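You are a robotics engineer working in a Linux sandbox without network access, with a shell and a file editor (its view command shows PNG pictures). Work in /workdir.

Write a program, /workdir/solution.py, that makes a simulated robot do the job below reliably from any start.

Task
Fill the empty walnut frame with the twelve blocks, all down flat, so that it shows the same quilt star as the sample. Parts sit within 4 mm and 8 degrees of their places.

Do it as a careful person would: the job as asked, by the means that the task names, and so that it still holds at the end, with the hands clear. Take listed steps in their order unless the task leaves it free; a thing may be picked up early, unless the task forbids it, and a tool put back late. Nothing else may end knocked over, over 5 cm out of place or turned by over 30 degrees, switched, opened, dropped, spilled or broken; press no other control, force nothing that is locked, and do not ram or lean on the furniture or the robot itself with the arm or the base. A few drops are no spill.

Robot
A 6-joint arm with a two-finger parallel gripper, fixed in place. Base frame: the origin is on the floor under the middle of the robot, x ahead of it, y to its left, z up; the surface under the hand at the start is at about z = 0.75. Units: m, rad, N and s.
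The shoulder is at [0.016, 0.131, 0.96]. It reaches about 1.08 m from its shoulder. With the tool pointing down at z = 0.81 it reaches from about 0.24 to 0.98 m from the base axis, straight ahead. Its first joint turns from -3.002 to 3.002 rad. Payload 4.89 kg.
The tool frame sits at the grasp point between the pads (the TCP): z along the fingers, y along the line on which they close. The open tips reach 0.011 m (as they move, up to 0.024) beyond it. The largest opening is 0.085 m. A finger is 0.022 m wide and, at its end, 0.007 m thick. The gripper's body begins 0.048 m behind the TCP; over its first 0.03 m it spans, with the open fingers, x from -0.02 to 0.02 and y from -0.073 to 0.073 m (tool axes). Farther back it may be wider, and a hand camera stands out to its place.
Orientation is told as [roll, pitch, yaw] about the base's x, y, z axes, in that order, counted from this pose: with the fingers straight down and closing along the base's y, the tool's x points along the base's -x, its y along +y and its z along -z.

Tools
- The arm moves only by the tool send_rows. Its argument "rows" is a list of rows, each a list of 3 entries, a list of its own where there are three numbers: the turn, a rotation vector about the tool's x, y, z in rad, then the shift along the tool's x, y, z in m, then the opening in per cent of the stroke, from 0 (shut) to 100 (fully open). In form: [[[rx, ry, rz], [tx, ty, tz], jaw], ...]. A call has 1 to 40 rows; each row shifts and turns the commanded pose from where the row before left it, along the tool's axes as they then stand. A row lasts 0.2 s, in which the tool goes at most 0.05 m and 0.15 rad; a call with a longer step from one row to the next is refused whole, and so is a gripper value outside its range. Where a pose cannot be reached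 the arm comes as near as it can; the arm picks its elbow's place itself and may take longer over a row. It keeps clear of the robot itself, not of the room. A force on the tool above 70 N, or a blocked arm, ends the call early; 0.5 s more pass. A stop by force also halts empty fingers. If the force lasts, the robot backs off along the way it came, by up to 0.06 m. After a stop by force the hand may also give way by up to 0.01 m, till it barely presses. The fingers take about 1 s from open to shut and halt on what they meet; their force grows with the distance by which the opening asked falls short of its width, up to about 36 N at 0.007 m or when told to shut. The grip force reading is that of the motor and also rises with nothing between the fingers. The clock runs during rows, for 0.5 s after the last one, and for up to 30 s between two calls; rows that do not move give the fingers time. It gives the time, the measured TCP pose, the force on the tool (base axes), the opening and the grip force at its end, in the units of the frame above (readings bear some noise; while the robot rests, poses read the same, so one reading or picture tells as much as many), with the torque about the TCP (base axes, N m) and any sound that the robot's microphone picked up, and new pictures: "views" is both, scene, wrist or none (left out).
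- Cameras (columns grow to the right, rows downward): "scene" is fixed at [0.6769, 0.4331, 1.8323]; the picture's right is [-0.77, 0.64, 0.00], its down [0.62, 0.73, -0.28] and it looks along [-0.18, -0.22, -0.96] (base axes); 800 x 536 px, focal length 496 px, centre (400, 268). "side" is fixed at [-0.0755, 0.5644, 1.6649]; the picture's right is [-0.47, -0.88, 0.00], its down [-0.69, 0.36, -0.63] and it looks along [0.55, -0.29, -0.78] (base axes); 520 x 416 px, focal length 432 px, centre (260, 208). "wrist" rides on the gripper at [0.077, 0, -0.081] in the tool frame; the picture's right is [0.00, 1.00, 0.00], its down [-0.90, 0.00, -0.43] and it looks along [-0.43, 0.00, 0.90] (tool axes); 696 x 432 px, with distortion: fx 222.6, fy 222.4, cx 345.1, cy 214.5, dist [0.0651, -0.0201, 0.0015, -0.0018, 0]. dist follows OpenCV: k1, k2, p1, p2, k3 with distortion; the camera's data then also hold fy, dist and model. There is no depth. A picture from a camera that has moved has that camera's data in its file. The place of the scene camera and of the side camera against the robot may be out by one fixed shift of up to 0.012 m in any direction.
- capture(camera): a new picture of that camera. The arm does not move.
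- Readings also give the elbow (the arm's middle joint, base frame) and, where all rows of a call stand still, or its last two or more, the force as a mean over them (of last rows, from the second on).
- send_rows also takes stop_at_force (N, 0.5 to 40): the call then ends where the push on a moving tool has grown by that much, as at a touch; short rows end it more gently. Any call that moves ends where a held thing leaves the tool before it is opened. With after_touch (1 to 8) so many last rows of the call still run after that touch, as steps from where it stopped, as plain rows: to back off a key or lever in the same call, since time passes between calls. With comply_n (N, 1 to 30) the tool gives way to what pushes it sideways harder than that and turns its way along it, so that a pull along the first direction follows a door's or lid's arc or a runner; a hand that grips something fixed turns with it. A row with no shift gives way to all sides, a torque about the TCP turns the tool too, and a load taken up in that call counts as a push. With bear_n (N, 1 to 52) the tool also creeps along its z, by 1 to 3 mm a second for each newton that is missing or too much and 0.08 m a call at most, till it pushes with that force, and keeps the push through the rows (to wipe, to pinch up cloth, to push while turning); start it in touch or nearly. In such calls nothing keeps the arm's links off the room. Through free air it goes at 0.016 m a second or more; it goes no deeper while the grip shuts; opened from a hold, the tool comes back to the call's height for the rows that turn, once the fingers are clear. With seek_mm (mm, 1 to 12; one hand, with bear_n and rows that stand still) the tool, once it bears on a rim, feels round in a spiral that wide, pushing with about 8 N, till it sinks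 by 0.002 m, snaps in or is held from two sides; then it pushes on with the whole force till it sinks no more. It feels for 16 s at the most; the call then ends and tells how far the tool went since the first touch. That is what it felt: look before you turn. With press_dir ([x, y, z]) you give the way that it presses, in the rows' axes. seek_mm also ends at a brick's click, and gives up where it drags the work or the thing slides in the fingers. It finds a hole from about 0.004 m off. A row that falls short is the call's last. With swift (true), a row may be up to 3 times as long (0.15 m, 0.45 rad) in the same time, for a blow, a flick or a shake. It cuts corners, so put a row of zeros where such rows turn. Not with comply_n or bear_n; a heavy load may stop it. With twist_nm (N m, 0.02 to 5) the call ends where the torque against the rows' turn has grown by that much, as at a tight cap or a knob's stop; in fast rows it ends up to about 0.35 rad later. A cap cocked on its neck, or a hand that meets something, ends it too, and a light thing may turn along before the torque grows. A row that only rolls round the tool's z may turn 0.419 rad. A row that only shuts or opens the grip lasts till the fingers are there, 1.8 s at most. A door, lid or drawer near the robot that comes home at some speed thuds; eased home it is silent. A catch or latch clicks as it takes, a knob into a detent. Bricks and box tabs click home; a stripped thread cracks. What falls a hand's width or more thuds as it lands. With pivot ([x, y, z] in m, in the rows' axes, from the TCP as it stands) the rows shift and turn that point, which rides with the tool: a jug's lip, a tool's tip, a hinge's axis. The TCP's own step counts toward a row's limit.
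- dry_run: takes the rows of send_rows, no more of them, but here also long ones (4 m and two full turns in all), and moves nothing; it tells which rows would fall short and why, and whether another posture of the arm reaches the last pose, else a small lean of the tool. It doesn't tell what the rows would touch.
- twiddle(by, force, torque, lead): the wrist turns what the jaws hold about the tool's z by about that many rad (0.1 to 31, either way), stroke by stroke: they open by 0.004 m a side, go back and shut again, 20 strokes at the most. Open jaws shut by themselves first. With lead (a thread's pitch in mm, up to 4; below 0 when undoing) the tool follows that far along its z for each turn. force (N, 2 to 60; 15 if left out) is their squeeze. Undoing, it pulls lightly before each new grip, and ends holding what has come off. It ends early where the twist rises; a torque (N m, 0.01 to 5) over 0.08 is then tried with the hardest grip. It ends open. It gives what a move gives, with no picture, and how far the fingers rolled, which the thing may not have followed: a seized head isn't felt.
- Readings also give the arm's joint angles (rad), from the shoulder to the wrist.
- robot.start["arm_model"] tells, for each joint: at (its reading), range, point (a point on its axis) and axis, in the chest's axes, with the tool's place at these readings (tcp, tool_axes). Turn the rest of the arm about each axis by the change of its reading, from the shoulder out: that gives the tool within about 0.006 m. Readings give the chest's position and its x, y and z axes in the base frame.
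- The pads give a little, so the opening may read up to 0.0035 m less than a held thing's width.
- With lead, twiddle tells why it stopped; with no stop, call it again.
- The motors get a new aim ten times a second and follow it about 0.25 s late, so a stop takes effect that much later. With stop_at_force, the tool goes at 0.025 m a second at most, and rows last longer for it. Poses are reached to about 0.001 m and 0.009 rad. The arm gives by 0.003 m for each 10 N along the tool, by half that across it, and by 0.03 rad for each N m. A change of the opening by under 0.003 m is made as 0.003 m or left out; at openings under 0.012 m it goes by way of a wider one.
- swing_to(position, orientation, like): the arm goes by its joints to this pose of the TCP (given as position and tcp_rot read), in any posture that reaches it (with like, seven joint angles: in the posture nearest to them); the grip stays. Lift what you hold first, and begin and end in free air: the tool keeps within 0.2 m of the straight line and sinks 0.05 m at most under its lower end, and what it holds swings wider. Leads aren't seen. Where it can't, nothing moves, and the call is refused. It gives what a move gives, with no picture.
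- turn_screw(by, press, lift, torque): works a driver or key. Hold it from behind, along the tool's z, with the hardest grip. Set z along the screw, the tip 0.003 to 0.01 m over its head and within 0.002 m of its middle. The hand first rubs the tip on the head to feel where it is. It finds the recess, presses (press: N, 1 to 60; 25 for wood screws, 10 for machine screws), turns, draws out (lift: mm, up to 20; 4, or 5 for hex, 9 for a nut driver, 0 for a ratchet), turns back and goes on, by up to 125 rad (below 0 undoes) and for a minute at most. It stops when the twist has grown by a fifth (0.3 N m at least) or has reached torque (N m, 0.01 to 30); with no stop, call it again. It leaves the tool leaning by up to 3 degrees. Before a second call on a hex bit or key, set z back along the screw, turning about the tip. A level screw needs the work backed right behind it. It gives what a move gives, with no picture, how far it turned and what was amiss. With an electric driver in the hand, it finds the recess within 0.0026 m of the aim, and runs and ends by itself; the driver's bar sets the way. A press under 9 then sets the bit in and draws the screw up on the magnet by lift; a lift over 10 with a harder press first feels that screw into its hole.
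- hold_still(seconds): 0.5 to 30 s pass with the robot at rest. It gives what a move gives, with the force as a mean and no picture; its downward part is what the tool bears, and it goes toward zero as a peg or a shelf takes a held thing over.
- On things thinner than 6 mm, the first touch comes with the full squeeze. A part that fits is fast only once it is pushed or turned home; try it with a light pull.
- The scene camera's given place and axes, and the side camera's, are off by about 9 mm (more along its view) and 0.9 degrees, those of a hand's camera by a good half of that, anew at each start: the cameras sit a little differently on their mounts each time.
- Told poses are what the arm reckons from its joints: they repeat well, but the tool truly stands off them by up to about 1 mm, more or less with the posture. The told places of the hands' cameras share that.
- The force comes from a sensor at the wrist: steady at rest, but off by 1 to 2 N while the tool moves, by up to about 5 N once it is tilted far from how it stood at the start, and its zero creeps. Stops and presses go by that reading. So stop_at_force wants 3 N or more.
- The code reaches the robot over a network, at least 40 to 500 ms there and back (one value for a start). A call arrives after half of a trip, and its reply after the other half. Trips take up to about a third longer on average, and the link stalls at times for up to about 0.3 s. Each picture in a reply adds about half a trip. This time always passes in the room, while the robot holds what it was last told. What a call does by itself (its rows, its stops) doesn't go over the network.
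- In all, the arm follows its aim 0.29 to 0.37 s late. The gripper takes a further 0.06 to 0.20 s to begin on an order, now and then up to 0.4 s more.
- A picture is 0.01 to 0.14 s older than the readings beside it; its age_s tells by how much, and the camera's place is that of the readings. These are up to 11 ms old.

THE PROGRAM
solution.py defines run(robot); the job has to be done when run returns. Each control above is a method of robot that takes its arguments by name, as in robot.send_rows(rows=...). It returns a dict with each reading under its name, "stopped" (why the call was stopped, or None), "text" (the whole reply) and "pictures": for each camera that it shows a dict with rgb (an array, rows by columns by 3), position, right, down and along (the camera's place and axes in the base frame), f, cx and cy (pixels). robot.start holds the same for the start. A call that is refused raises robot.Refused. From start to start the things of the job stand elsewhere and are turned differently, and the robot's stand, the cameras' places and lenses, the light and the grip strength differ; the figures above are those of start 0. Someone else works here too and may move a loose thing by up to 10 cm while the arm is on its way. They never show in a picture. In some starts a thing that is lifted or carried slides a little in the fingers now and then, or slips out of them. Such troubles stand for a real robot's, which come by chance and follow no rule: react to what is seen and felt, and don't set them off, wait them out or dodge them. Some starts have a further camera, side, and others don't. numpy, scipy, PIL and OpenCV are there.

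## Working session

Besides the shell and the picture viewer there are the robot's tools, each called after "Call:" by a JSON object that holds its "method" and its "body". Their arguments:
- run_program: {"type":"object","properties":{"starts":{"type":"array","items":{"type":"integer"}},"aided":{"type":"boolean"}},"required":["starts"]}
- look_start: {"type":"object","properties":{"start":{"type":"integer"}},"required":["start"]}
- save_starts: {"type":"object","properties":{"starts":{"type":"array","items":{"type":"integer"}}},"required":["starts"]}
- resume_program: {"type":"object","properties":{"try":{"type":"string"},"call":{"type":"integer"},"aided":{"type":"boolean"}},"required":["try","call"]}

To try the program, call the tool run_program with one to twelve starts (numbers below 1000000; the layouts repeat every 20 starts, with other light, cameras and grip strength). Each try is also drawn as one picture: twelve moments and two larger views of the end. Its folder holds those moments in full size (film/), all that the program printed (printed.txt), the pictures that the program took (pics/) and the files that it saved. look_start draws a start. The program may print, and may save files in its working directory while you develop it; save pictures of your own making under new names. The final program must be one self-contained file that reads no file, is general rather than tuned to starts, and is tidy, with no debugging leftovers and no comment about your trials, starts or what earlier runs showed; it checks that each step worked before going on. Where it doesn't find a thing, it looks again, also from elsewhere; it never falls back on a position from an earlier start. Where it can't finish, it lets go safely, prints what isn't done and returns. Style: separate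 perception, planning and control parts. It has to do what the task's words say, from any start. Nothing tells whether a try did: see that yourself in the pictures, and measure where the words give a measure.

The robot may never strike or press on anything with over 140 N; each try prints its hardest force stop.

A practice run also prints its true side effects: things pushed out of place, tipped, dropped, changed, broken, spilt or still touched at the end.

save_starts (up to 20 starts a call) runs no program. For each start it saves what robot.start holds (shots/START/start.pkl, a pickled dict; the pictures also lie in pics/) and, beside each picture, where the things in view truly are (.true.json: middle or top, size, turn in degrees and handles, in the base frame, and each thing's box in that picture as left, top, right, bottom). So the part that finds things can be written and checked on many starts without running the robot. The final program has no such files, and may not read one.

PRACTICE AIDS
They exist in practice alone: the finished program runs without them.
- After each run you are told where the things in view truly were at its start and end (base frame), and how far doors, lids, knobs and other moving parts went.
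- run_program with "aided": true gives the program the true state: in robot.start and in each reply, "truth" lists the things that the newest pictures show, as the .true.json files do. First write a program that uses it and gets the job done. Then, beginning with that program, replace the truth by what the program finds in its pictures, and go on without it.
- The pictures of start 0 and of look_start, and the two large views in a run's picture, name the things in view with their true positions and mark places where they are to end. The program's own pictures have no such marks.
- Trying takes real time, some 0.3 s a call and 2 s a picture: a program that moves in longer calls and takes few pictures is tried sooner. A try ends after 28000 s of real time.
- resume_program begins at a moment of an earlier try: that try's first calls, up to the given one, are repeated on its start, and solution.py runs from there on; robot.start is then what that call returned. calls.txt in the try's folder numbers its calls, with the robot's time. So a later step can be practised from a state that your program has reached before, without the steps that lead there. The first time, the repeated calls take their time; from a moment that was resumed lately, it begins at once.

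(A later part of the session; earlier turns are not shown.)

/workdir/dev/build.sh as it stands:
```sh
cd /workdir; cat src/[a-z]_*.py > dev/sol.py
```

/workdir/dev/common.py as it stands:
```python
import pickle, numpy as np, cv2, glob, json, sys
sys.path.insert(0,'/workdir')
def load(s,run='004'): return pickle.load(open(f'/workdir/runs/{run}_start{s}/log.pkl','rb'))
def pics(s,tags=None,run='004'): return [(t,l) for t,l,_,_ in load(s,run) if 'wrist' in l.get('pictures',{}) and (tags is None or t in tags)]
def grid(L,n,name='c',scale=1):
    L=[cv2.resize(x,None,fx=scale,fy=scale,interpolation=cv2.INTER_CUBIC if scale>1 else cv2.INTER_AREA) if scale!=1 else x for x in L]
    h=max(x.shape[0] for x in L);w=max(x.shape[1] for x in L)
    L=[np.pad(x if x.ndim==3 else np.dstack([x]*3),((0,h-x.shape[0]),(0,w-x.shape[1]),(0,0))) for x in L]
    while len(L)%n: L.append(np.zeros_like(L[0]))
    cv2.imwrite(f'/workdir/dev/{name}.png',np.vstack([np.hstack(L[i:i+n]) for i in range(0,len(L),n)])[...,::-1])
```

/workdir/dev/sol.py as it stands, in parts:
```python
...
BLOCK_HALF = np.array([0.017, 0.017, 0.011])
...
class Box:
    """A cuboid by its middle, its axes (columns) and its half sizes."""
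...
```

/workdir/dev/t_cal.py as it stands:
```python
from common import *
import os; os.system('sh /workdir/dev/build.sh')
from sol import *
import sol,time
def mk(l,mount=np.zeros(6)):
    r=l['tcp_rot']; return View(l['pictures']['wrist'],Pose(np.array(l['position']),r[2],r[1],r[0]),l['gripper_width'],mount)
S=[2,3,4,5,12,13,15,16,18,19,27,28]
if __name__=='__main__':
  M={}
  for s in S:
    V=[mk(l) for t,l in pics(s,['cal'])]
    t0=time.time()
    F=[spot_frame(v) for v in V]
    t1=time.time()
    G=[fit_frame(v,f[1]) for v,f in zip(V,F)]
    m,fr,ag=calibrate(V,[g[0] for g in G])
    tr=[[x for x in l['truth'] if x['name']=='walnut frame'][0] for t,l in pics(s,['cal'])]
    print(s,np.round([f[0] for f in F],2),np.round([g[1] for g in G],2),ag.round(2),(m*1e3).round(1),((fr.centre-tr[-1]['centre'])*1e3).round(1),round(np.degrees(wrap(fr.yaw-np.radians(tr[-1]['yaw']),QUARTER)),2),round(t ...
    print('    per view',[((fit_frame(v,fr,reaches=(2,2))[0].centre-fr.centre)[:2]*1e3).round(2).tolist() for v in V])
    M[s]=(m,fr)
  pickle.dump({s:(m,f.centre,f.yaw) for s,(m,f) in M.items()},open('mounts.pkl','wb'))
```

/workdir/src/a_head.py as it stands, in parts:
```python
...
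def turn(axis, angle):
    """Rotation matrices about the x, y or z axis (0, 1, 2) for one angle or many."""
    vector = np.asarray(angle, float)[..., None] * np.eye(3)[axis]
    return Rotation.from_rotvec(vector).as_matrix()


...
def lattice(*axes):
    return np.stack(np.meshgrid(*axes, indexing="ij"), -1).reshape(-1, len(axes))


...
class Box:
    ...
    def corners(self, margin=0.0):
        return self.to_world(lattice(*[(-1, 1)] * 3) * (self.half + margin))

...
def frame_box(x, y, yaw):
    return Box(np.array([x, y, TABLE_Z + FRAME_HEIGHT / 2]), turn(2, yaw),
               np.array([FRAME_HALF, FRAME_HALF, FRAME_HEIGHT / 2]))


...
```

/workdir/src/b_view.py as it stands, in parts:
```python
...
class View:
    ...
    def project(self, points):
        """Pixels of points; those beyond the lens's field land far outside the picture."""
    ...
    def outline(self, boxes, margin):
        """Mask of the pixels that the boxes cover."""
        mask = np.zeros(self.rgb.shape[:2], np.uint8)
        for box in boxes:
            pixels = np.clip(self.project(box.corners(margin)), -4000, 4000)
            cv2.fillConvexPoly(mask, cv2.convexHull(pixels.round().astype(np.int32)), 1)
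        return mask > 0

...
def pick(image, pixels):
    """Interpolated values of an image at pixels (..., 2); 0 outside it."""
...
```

View /workdir/start0/pics/000_scene.png

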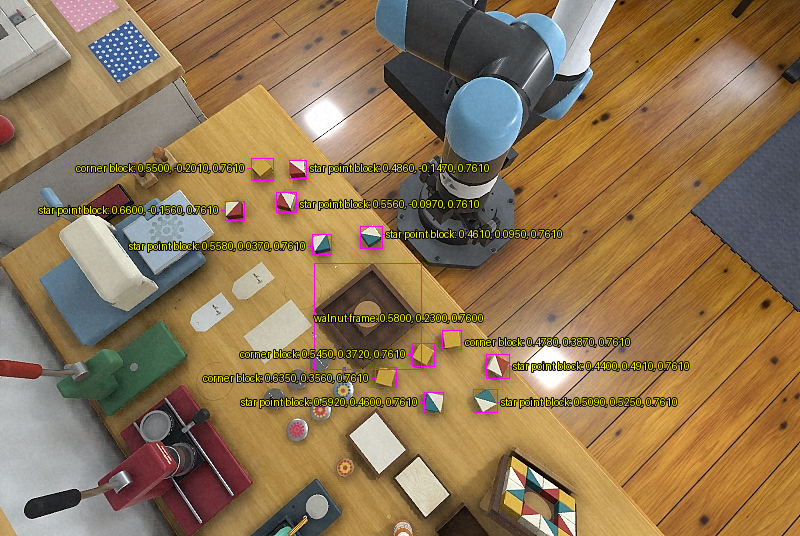

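```bash
cd /workdir; python3 -c "
import pickle,numpy as np
s=pickle.load(open('shots/0/start.pkl','rb'))
for k,v in s.items():
    if k!='pictures' and k!='text': print(k,v)
print(s['text'][:1500])
L=pickle.load(open('runs/003_start1/log.pkl','rb'))
for e in L: print(e[0],list(e[1].get('pictures',{})),np.round(e[1]['position'],4),e[1]['gripper_width'],e[1]['stopped'])
"; ls runs/003_start1 runs/003_start1/pics; cat shots/0/pics/*scene.true.json | head -c 3000
```

```text
stopped None
time 0.0
position [0.4011, 0.2557, 1.0886]
tcp_rot [0.0, -0.002, 0.0]
force [0.0, 0.0, 0.0]
torque [0.0, 0.0, 0.0]
gripper_width 0.0852
grip_force 0.0
joint angles [0.323, -0.202, 0.0, 1.89, 1.691, 1.571, 0.325]
elbow [-0.0228, -0.0199, 1.3759]
chest position [0.0001, 0.0001, 0.96]
chest axes [[1.0, 0.0, 0.0], [0.0, 1.0, 0.0], [0.0, 0.0, 1.0]]
arm_model {'at': [0.32358, -0.20176, 0.0, 1.89037, 1.69035, 1.57115, 0.32428], 'range': [[-2.96706, 2.96706], [-1.65806, 1.95477], [0.0, 0.0], [0.03491, 2.86234], [-1.15192, 4.76475], [-2.96706, 2.96706], [-3.05433, 3.05433]], 'point': [[0.06, 0.0, 0.0], [0.0161, 0.1308, 0.0], [0.0161, 0.1308, 0.0], [-0.023, -0.0205, 0.4164], [0.3461, 0.1033, 0.3703], [0.3057, 0.2237, 0.3703], [0.4007, 0.2556, 0.2705]], 'axis': [[0.0, 0.0, 1.0], [-0.318, 0.9481, 0.0], [0.0, 0.0, 0.0], [-0.318, 0.9481, 0.0], [0.318, -0.9481, 0.0], [-0.9481, -0.318, -0.0018], [0.0018, 0.0003, -1.0]], 'slides': [False, False, False, False, False, False, False], 'tcp': [0.401, 0.2556, 0.1285], 'tool_axes': [[-1.0, 0.0007, -0.0018], [0.0007, 1.0, 0.0003], [0.0018, 0.0003, -1.0]]}
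time: 0.0
position: [0.4011, 0.2557, 1.0886]
tcp_rot: [0.0, -0.002, 0.0]
force: [0.0, 0.0, 0.0]
torque: [0.0, 0.0, 0.0]
gripper_width: 0.0852
grip_force: 0.0
joint angles: [0.323, -0.202, 0.0, 1.89, 1.691, 1.571, 0.325]
elbow: [-0.0228, -0.0199, 1.3759]
chest position: [0.0001, 0.0001, 0.96]
chest axes: [[1.0, 0.0, 0.0], [0.0, 1.0, 0.0], [0.0, 0.0, 1.0]]
v [] [0.6345 0.2952 0.8497] 0.0852 None
above ['wrist'] [0.6035 0.0675 0.8597] 0.0472 None
above ['wrist'] [0.6043 0.0663 0.8102] 0.0472 None
at ['wrist'] [0.6039 0.0673 0.7842] 0.0472 None
grip ['wrist'] [0.6039 0.0673 0.7844] 0.0344 None
lift ['wrist'] [0.6037 0.0665 0.8295] 0.0344 None
hover ['wrist'] [0.688  0.3482 0.8307] 0.0344 None
hover ['wrist'] [0.6873 0.3472 0.8103] 0.0344 None
hover ['wrist'] [0.5814 0.348  0.8103] 0.0344 None
hover ['wrist'] [0.6338 0.3476 0.8094] 0.0344 None
back [] [0.6034 0.0679 0.8316] 0.0344 None
down [] [0.6046 0.0669 0.7845] 0.0344 stopped in row 18: the force on the tool changed by as much as was asked; the commanded pose now lies on the row's line, as far along as the tool got
open [] [0.6046 0.0669 0.7845] 0.0468 None
back [] [0.6037 0.0672 0.8599] 0.0468 None
above ['wrist'] [0.5039 0.3645 0.8602] 0.0468 None
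above ['wrist'] [0.502  0.3636 0.8097] 0.0468 None
at ['wrist'] [0.5022 0.3635 0.7841] 0.0468 None
grip ['wrist'] [0.5022 0.3635 0.7844] 0.0344 None
lift ['wrist'] [0.5017 0.3643 0.8296] 0.0344 None
hover ['wrist'] [0.6867 0.3479 0.8292] 0.0344 None
hover ['wrist'] [0.6873 0.3482 0.8102] 0.0344 None
hover ['wrist'] [0.5811 0.3482 0.8105] 0.0344 None
hover ['wrist'] [0.6338 0.3483 0.8105] 0.0344 None
back [] [0.5021 0.364  0.8289] 0.0344 None
down [] [0.5024 0.3639 0.7847] 0.034 stopped in row 17: the force on the tool changed by as much as was asked; the commanded pose now lies on the row's line, as far along as the tool got
open [] [0.5024 0.3639 0.7847] 0.0468 None
back [] [0.5022 0.3639 0.86  ] 0.0468 None
runs/003_start1:
calls.txt
film
film.png
log.pkl
pics
printed.txt
solution.py

runs/003_start1/pics:
000_scene.json
000_scene.png
000_side.json
000_side.png
000_wrist.json
000_wrist.png
098_wrist.json
098_wrist.png
100_wrist.json
100_wrist.png
101_wrist.json
101_wrist.png
102_wrist.json
102_wrist.png
104_wrist.json
104_wrist.png
105_wrist.json
105_wrist.png
106_wrist.json
106_wrist.png
108_wrist.json
108_wrist.png
109_wrist.json
109_wrist.png
116_wrist.json
116_wrist.png
117_wrist.json
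117_wrist.png
118_wrist.json
118_wrist.png
120_wrist.json
120_wrist.png
121_wrist.json
121_wrist.png
122_wrist.json
122_wrist.png
124_wrist.json
124_wrist.png
125_wrist.json
125_wrist.png
126_wrist.json
126_wrist.png
{"time_s": 0.0, "things": [{"name": "walnut frame", "centre": [0.58, 0.23, 0.76], "size": [0.164, 0.164, 0.02], "yaw": -90.0, "tilt": 0, "foot_top_z": [0.75, 0.77], "box": [314, 263, 421, 369]}, {"name": "corner block", "centre": [0.635, 0.356, 0.761], "size": [0.034, 0.034, 0.022], "yaw": -146.0, "tilt": 0, "foot_top_z": [0.75, 0.772], "box": [375, 367, 396, 387]}, {"name": "star point block", "centre": [0.509, 0.525, 0.761], "size": [0.034, 0.034, 0.022], "yaw": -12.0, "tilt": 0, "foot_top_z": [0.75, 0.772], "box": [473, 389, 497, 412]}, {"name": "star point block", "centre": [0.66, -0.156, 0.761], "size": [0.034, 0.034, 0.022], "yaw": -122.0, "tilt": 0, "foot_top_z": [0.75, 0.772], "box": [225, 201, 244, 220]}, {"name": "corner block", "centre": [0.545, 0.372, 0.761], "size": [0.034, 0.034, 0.022], "yaw": 19.0, "tilt": 0, "foot_top_z": [0.75, 0.772], "box": [412, 343, 434, 366]}, {"name": "star point block", "centre": [0.558, 0.037, 0.761], "size": [0.034, 0.034, 0.022], "yaw": -116.0, "tilt": 0, "foot_top_z": [0.75, 0.772], "box": [312, 234, 331, 254]}, {"name": "star point block", "centre": [0.556, -0.097, 0.761], "size": [0.034, 0.034, 0.022], "yaw": 126.0, "tilt": 0, "foot_top_z": [0.75, 0.772], "box": [276, 192, 296, 212]}, {"name": "corner block", "centre": [0.55, -0.201, 0.761], "size": [0.034, 0.034, 0.022], "yaw": -176.0, "tilt": 0, "foot_top_z": [0.75, 0.772], "box": [251, 158, 273, 180]}, {"name": "star point block", "centre": [0.461, 0.095, 0.761], "size": [0.034, 0.034, 0.022], "yaw": 174.0, "tilt": 0, "foot_top_z": [0.75, 0.772], "box": [360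, 226, 382, 248]}, {"name": "star point block", "centre": [0.44, 0.491, 0.761], "size": [0.034, 0.034, 0.022], "yaw": -69.0, "tilt": 0, "foot_top_z": [0.75, 0.772], "box": [486, 354, 509, 378]}, {"name": "corner block", "centre": [0.478, 0.387, 0.761], "size": [0.034, 0.034, 0.022], "yaw": 57.0, "tilt": 0, "foot_top_z": [0.75, 0.772], "box": [442, 330, 461, 349]}, {"name": "star point block", "centre": [0.592, 0.46, 0.761], "size": [0.034, 0.034, 0.022], "yaw": 129.0, "tilt": 0, "foot_top_z": [0.75, 0.772], "box": [424, 392, 443, 413]}, {"name": "star point block", "centre": [0.486, -0.147, 0.761], "size": [0.034, 0.034, 0.022], "yaw": 147.0, "tilt": 0, "foot_top_z": [0.75, 0.772], "box": [289, 160, 306, 178]}]}
```

```bash
cd /workdir/dev; cat > t_held.py <<'E'
from t_cal import *
L=pickle.load(open('../runs/003_start1/log.pkl','rb'))
out=[]
for t,l in [(e[0],e[1]) for e in L]:
    if t in('grip','lift','hover','at'):
        out.append(l['pictures']['wrist']['rgb'])
grid(out[:6]+out[7:13],3,scale=0.75)
E
python3 t_held.py
```

```text
(no output)
```

View /workdir/dev/c.png

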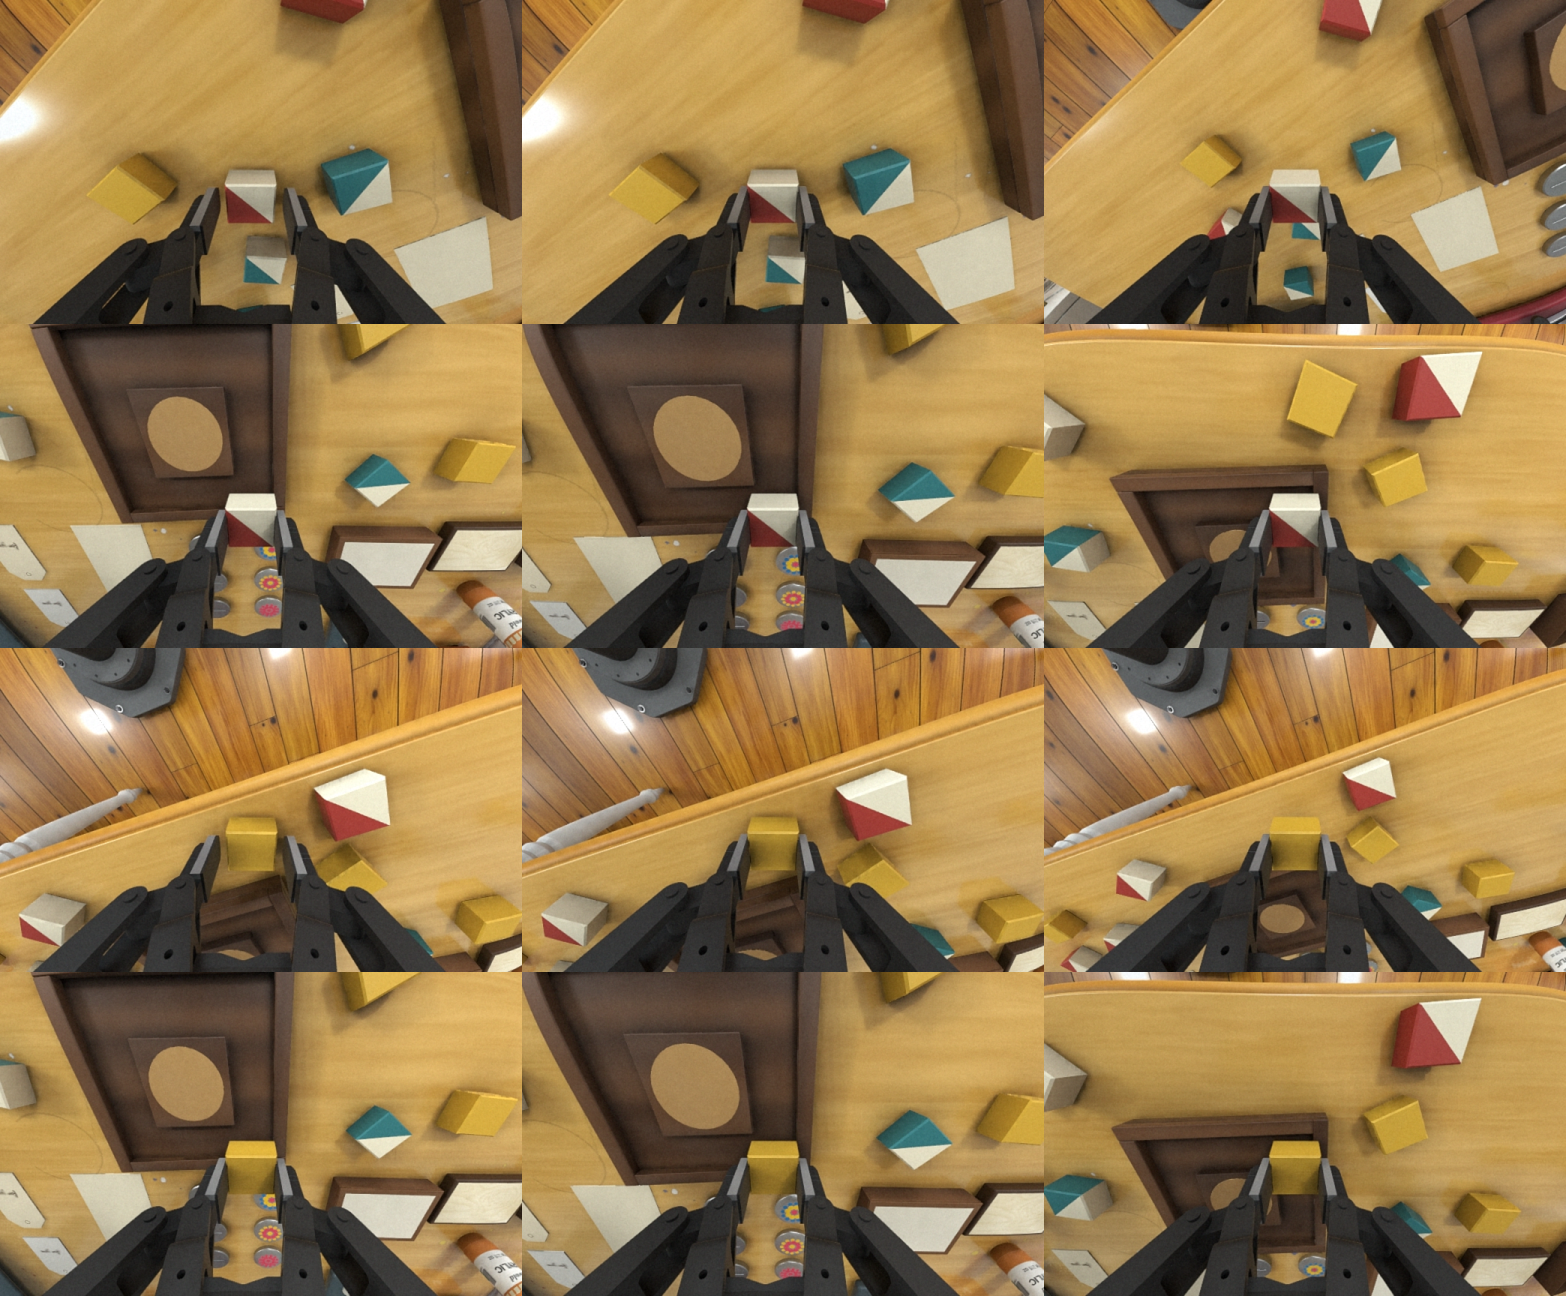

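```bash
cd /workdir/dev; cat > t_room.py <<'E'
from t_cal import *
M=pickle.load(open('mounts.pkl','rb'))
out=[]
for s in [3,5,12,15,16,28]:
    m,c,yaw=M[s]; fr=frame_box(*c[:2],yaw)
    P=pics(s,['start','cal','survey']); P=P[:5]+P[7:]
    V=[mk(l,m) for t,l in P]
    st=0.008
    x=np.arange(0.25,1.15,st);y=np.arange(-0.45,1.0,st);z=np.arange(0.762,1.05,st)
    pl=lattice(x,y,z); empty=np.zeros(len(pl),bool)
    tr=P[0][1]['truth']
    bx=[fr]+[Box(np.array(t['centre']),turn(2,np.radians(t['yaw'])),BLOCK_HALF) for t in tr if 'block' in t['name']]
    t0=time.time()
    for v in V:
        th=np.maximum(v.bare,v.outline(bx,0.003)*v.usable).astype(np.float32)
        empty|=pick(th,v.project(pl))>0.5
    print(time.time()-t0)
    e=~empty.reshape(len(x),len(y),len(z))
    h=(e*np.arange(1,len(z)+1)).max(-1)/len(z)
    im=cv2.applyColorMap((h*255).astype(np.uint8),cv2.COLORMAP_TURBO)[...,::-1].copy()
    im=cv2.resize(im,None,fx=4,fy=4,interpolation=cv2.INTER_NEAREST)
    for b in bx:
        p=((b.corners()[:,[1,0]]-[y[0],x[0]])/st*4+2).astype(np.int32)
        cv2.polylines(im,[cv2.convexHull(p)],True,(255,255,255))
    out.append(im[::-1,::-1])
grid(out,2)
import glob
for s in range(20):
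    d=pickle.load(open(f'../shots/{s}/start.pkl','rb')); print(s,d['position'],d['tcp_rot'],d['chest position'],d['chest axes'][0],d['arm_model']['point'][0],list(d['pictures']))
E
python3 t_room.py; ls ../runs/004_start3/film
```

```text
3.538409471511841
1.665656566619873
1.5566370487213135
1.227111577987671
1.0397136211395264
1.4041311740875244
0 [0.4011, 0.2557, 1.0886] [0.0, -0.002, 0.0] [0.0001, 0.0001, 0.96] [1.0, 0.0, 0.0] [0.06, 0.0, 0.0] ['scene', 'wrist', 'side']
1 [0.4451, 0.4436, 1.0902] [0.0, 0.0, 0.0] [-0.0, 0.0001, 0.96] [1.0, 0.0, 0.0] [0.06, 0.0, 0.0] ['scene', 'wrist', 'side']
2 [0.6026, -0.2024, 1.0546] [0.0, 0.0, 0.0] [0.0002, 0.0, 0.96] [1.0, 0.0, 0.0] [0.06, 0.0, 0.0] ['scene', 'wrist', 'side']
3 [0.5571, -0.2254, 1.0474] [-0.002, 0.0, 0.0] [0.0001, 0.0001, 0.9603] [1.0, 0.0, 0.0] [0.06, 0.0, 0.0] ['scene', 'wrist', 'side']
4 [0.626, -0.0079, 0.9915] [0.0, 0.0, 0.0] [-0.0001, -0.0001, 0.96] [1.0, 0.0, 0.0] [0.06, 0.0, 0.0] ['scene', 'wrist', 'side']
5 [0.599, 0.1732, 1.0834] [0.0, 0.0, 0.0] [0.0, -0.0002, 0.96] [1.0, 0.0, 0.0] [0.06, 0.0, 0.0] ['scene', 'wrist', 'side']
6 [0.2055, 0.5093, 1.0369] [0.0, 0.0, 0.0] [0.0, 0.0, 0.9599] [1.0, 0.0, 0.0] [0.06, 0.0, 0.0] ['scene', 'wrist', 'side']
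7 [0.4303, -0.1602, 1.014] [-0.002, 0.0, 0.002] [-0.0, -0.0002, 0.9601] [1.0, 0.0, 0.0] [0.06, 0.0, 0.0] ['scene', 'wrist', 'side']
8 [0.4592, 0.3281, 1.0285] [0.0, 0.0, 0.0] [0.0, -0.0001, 0.9601] [1.0, 0.0, 0.0] [0.06, 0.0, 0.0] ['scene', 'wrist', 'side']
9 [0.4473, 0.2068, 1.0798] [0.0, -0.001, 0.0] [0.0001, 0.0001, 0.9598] [1.0, 0.0, 0.0] [0.06, 0.0, 0.0] ['scene', 'wrist', 'side']
10 [0.5809, 0.1088, 1.0877] [0.0, 0.0, 0.0] [-0.0001, -0.0, 0.9598] [1.0, 0.0, 0.0] [0.06, 0.0, 0.0] ['scene', 'wrist', 'side']
11 [0.4808, -0.0938, 1.0452] [-0.002, 0.0, 0.004] [-0.0, 0.0001, 0.9601] [1.0, 0.0, 0.0] [0.06, 0.0, 0.0] ['scene', 'wrist', 'side']
12 [0.3784, 0.5089, 1.022] [0.0, 0.0, -0.002] [-0.0, -0.0001, 0.96] [1.0, 0.0, 0.0] [0.06, 0.0, 0.0] ['scene', 'wrist', 'side']
13 [0.5166, 0.2179, 1.0216] [0.0, 0.0, 0.0] [-0.0, 0.0001, 0.9601] [1.0, 0.0, 0.0] [0.06, 0.0, 0.0] ['scene', 'wrist', 'side']
14 [0.4627, 0.3407, 1.0087] [0.0, 0.002, 0.0] [0.0002, -0.0, 0.9601] [1.0, 0.0, 0.0] [0.06, 0.0, 0.0] ['scene', 'wrist', 'side']
15 [0.4333, 0.3985, 1.0396] [0.0, 0.0, 0.0] [-0.0, -0.0, 0.9601] [1.0, 0.0, 0.0] [0.06, 0.0, 0.0] ['scene', 'wrist', 'side']
16 [0.5593, 0.0329, 1.0416] [0.0, 0.0, 0.0] [0.0, -0.0001, 0.9601] [1.0, 0.0, 0.0] [0.06, 0.0, 0.0] ['scene', 'wrist', 'side']
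17 [0.5212, -0.0865, 1.0133] [0.0, 0.0, 0.0] [0.0002, 0.0001, 0.9599] [1.0, 0.0, 0.0] [0.06, 0.0, 0.0] ['scene', 'wrist', 'side']
18 [0.5324, 0.1757, 1.0523] [0.0, 0.0, 0.0] [0.0001, -0.0001, 0.9598] [1.0, 0.0, 0.0] [0.06, 0.0, 0.0] ['scene', 'wrist', 'side']
19 [0.3106, 0.4742, 1.0642] [0.0, 0.0, 0.0] [0.0001, 0.0, 0.9601] [1.0, 0.0, 0.0] [0.06, 0.0, 0.0] ['scene', 'wrist', 'side']
00_0s.png
01_8s.png
02_8s.png
03_16s.png
04_23s.png
05_29s.png
06_29s.png
07_34s.png
08_40s.png
09_47s.png
10_47s.png
11_51s.png
```

View /workdir/dev/c.png

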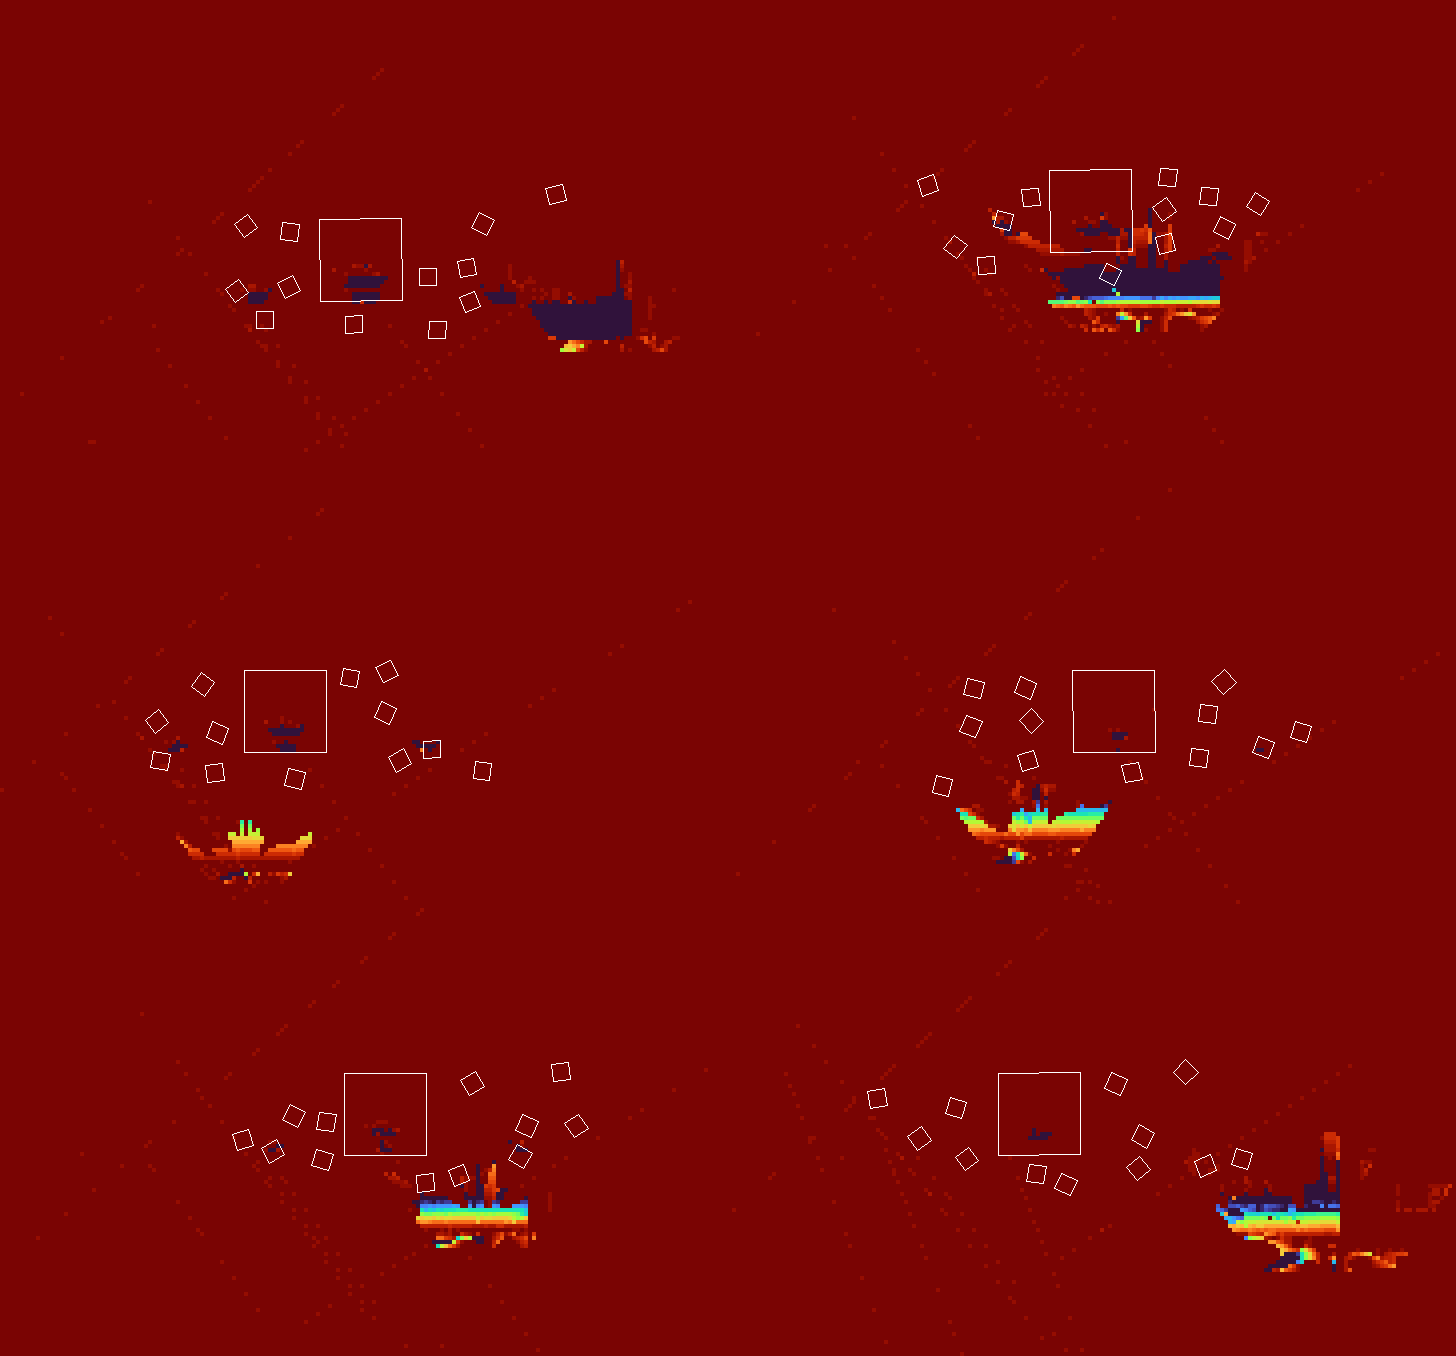

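View /workdir/runs/004_start3/film.png

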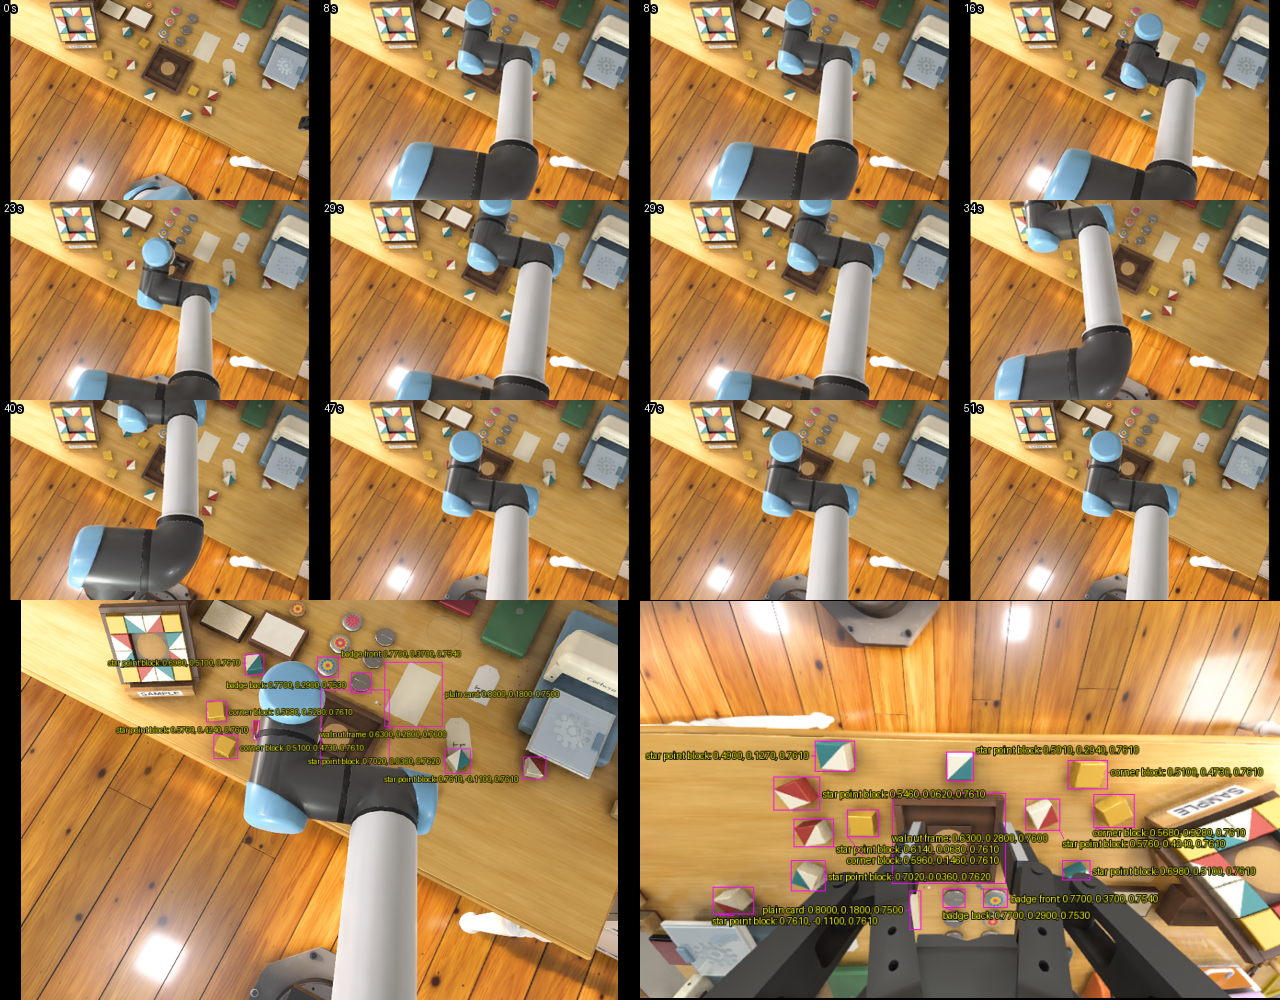

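```bash
cd /workdir/dev; python3 - <<'E'
s=open('t_room.py').read()
s=s.replace("np.arange(0.762,1.05,st)","np.array([0.775,0.80,0.83,0.87,0.91])").split('import glob')[0]
s=s.replace("h=(e*np.arange(1,len(z)+1)).max(-1)/len(z)","h=np.where(e.all(-1),1,np.where(e.any(-1),(e*np.arange(1,len(z)+1)).max(-1)/(len(z)+1),0))")
open('t_room.py','w').write(s)
E
python3 t_room.py >/dev/null
```

```text
(no output)
```

View /workdir/dev/c.png

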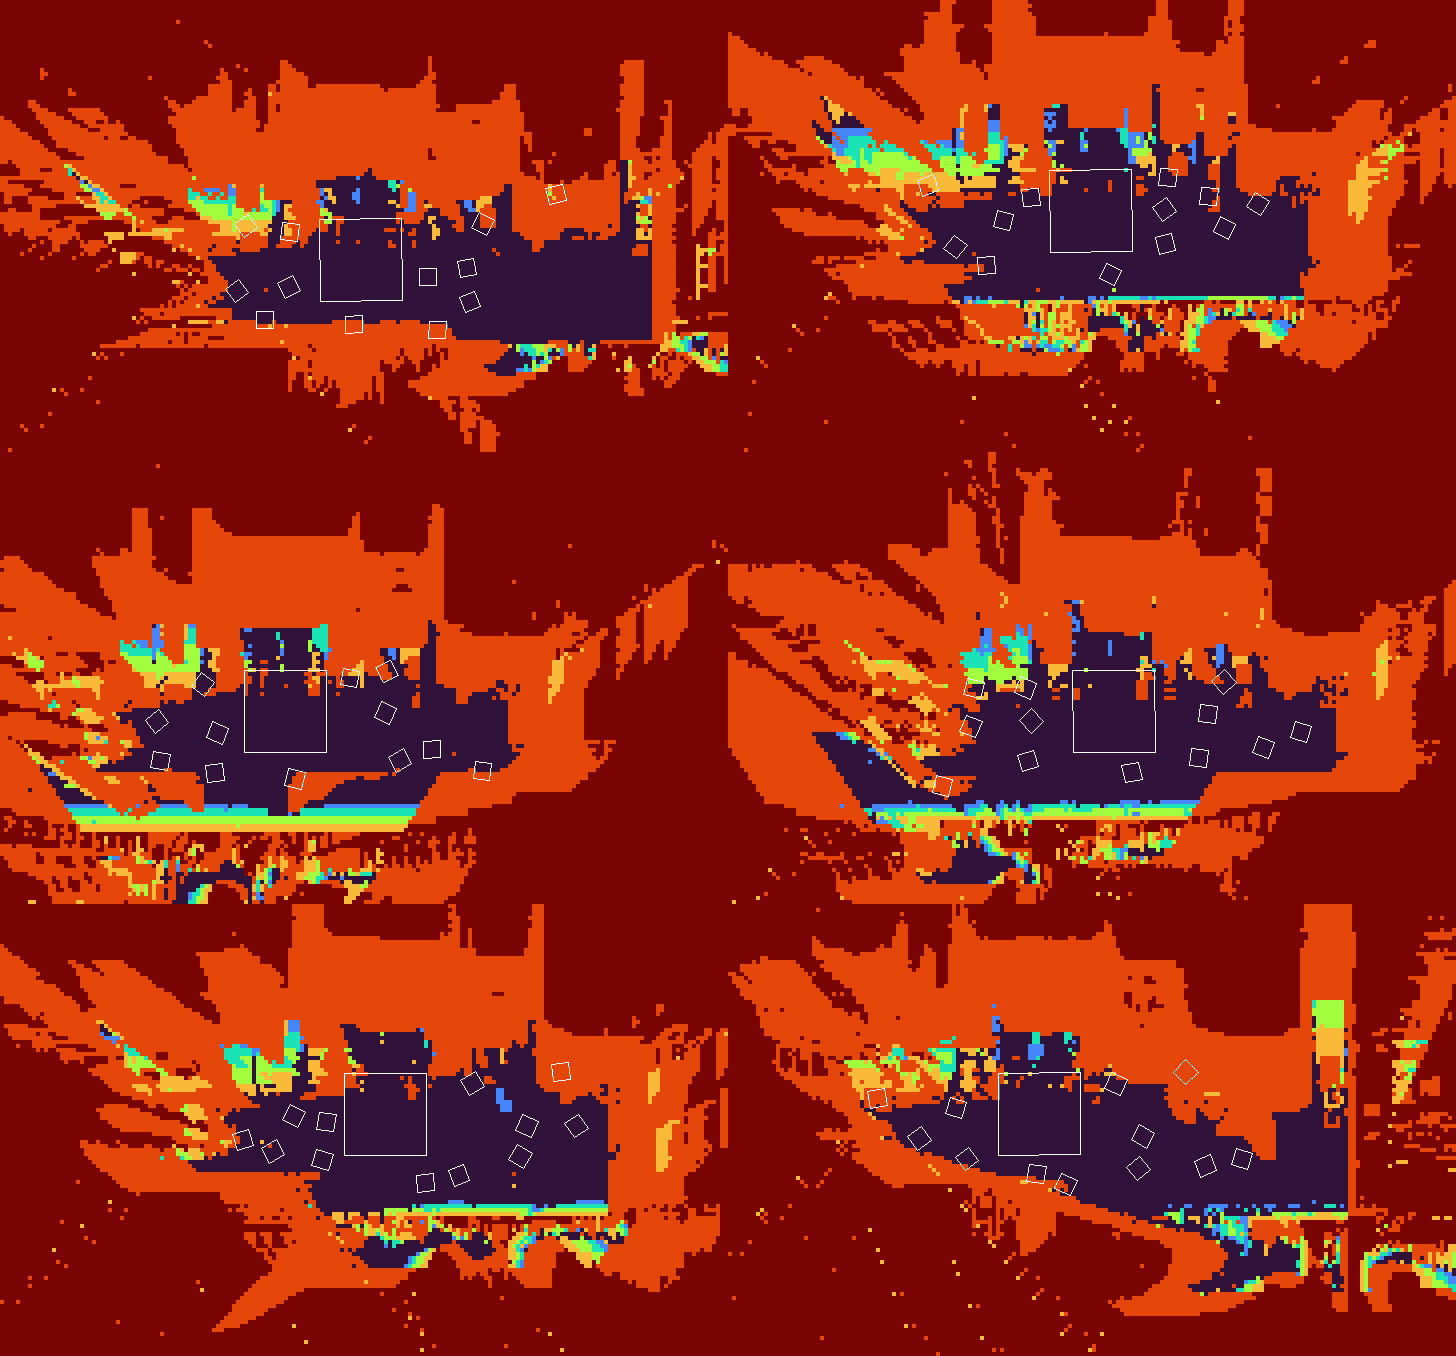

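```bash
cd /workdir/dev; python3 - <<'E'
s=open('t_room.py').read()
s=s.replace("np.array([0.775,0.80,0.83,0.87,0.91])","np.arange(0.756,0.93,0.008)")
s=s.replace("h=np.where(e.all(-1),1,np.where(e.any(-1),(e*np.arange(1,len(z)+1)).max(-1)/(len(z)+1),0))","h=np.cumprod(e,-1).sum(-1)/len(z)")
open('t_room.py','w').write(s)
E
python3 t_room.py >/dev/null; python3 - <<'E'
import cv2,numpy as np
a=cv2.imread('/workdir/dev/c.png'); a=cv2.resize(a,None,fx=.75,fy=.75,interpolation=cv2.INTER_AREA)
b=cv2.imread('/workdir/runs/004_start3/film/03_16s.png'); print(b.shape)
h,w=b.shape[:2]; b=cv2.resize(b[:h//2,w//4:3*w//4],(a.shape[1],600),interpolation=cv2.INTER_CUBIC)
cv2.imwrite('/workdir/dev/c.png',np.vstack([a,b]))
E
```

```text
(400, 640, 3)
```

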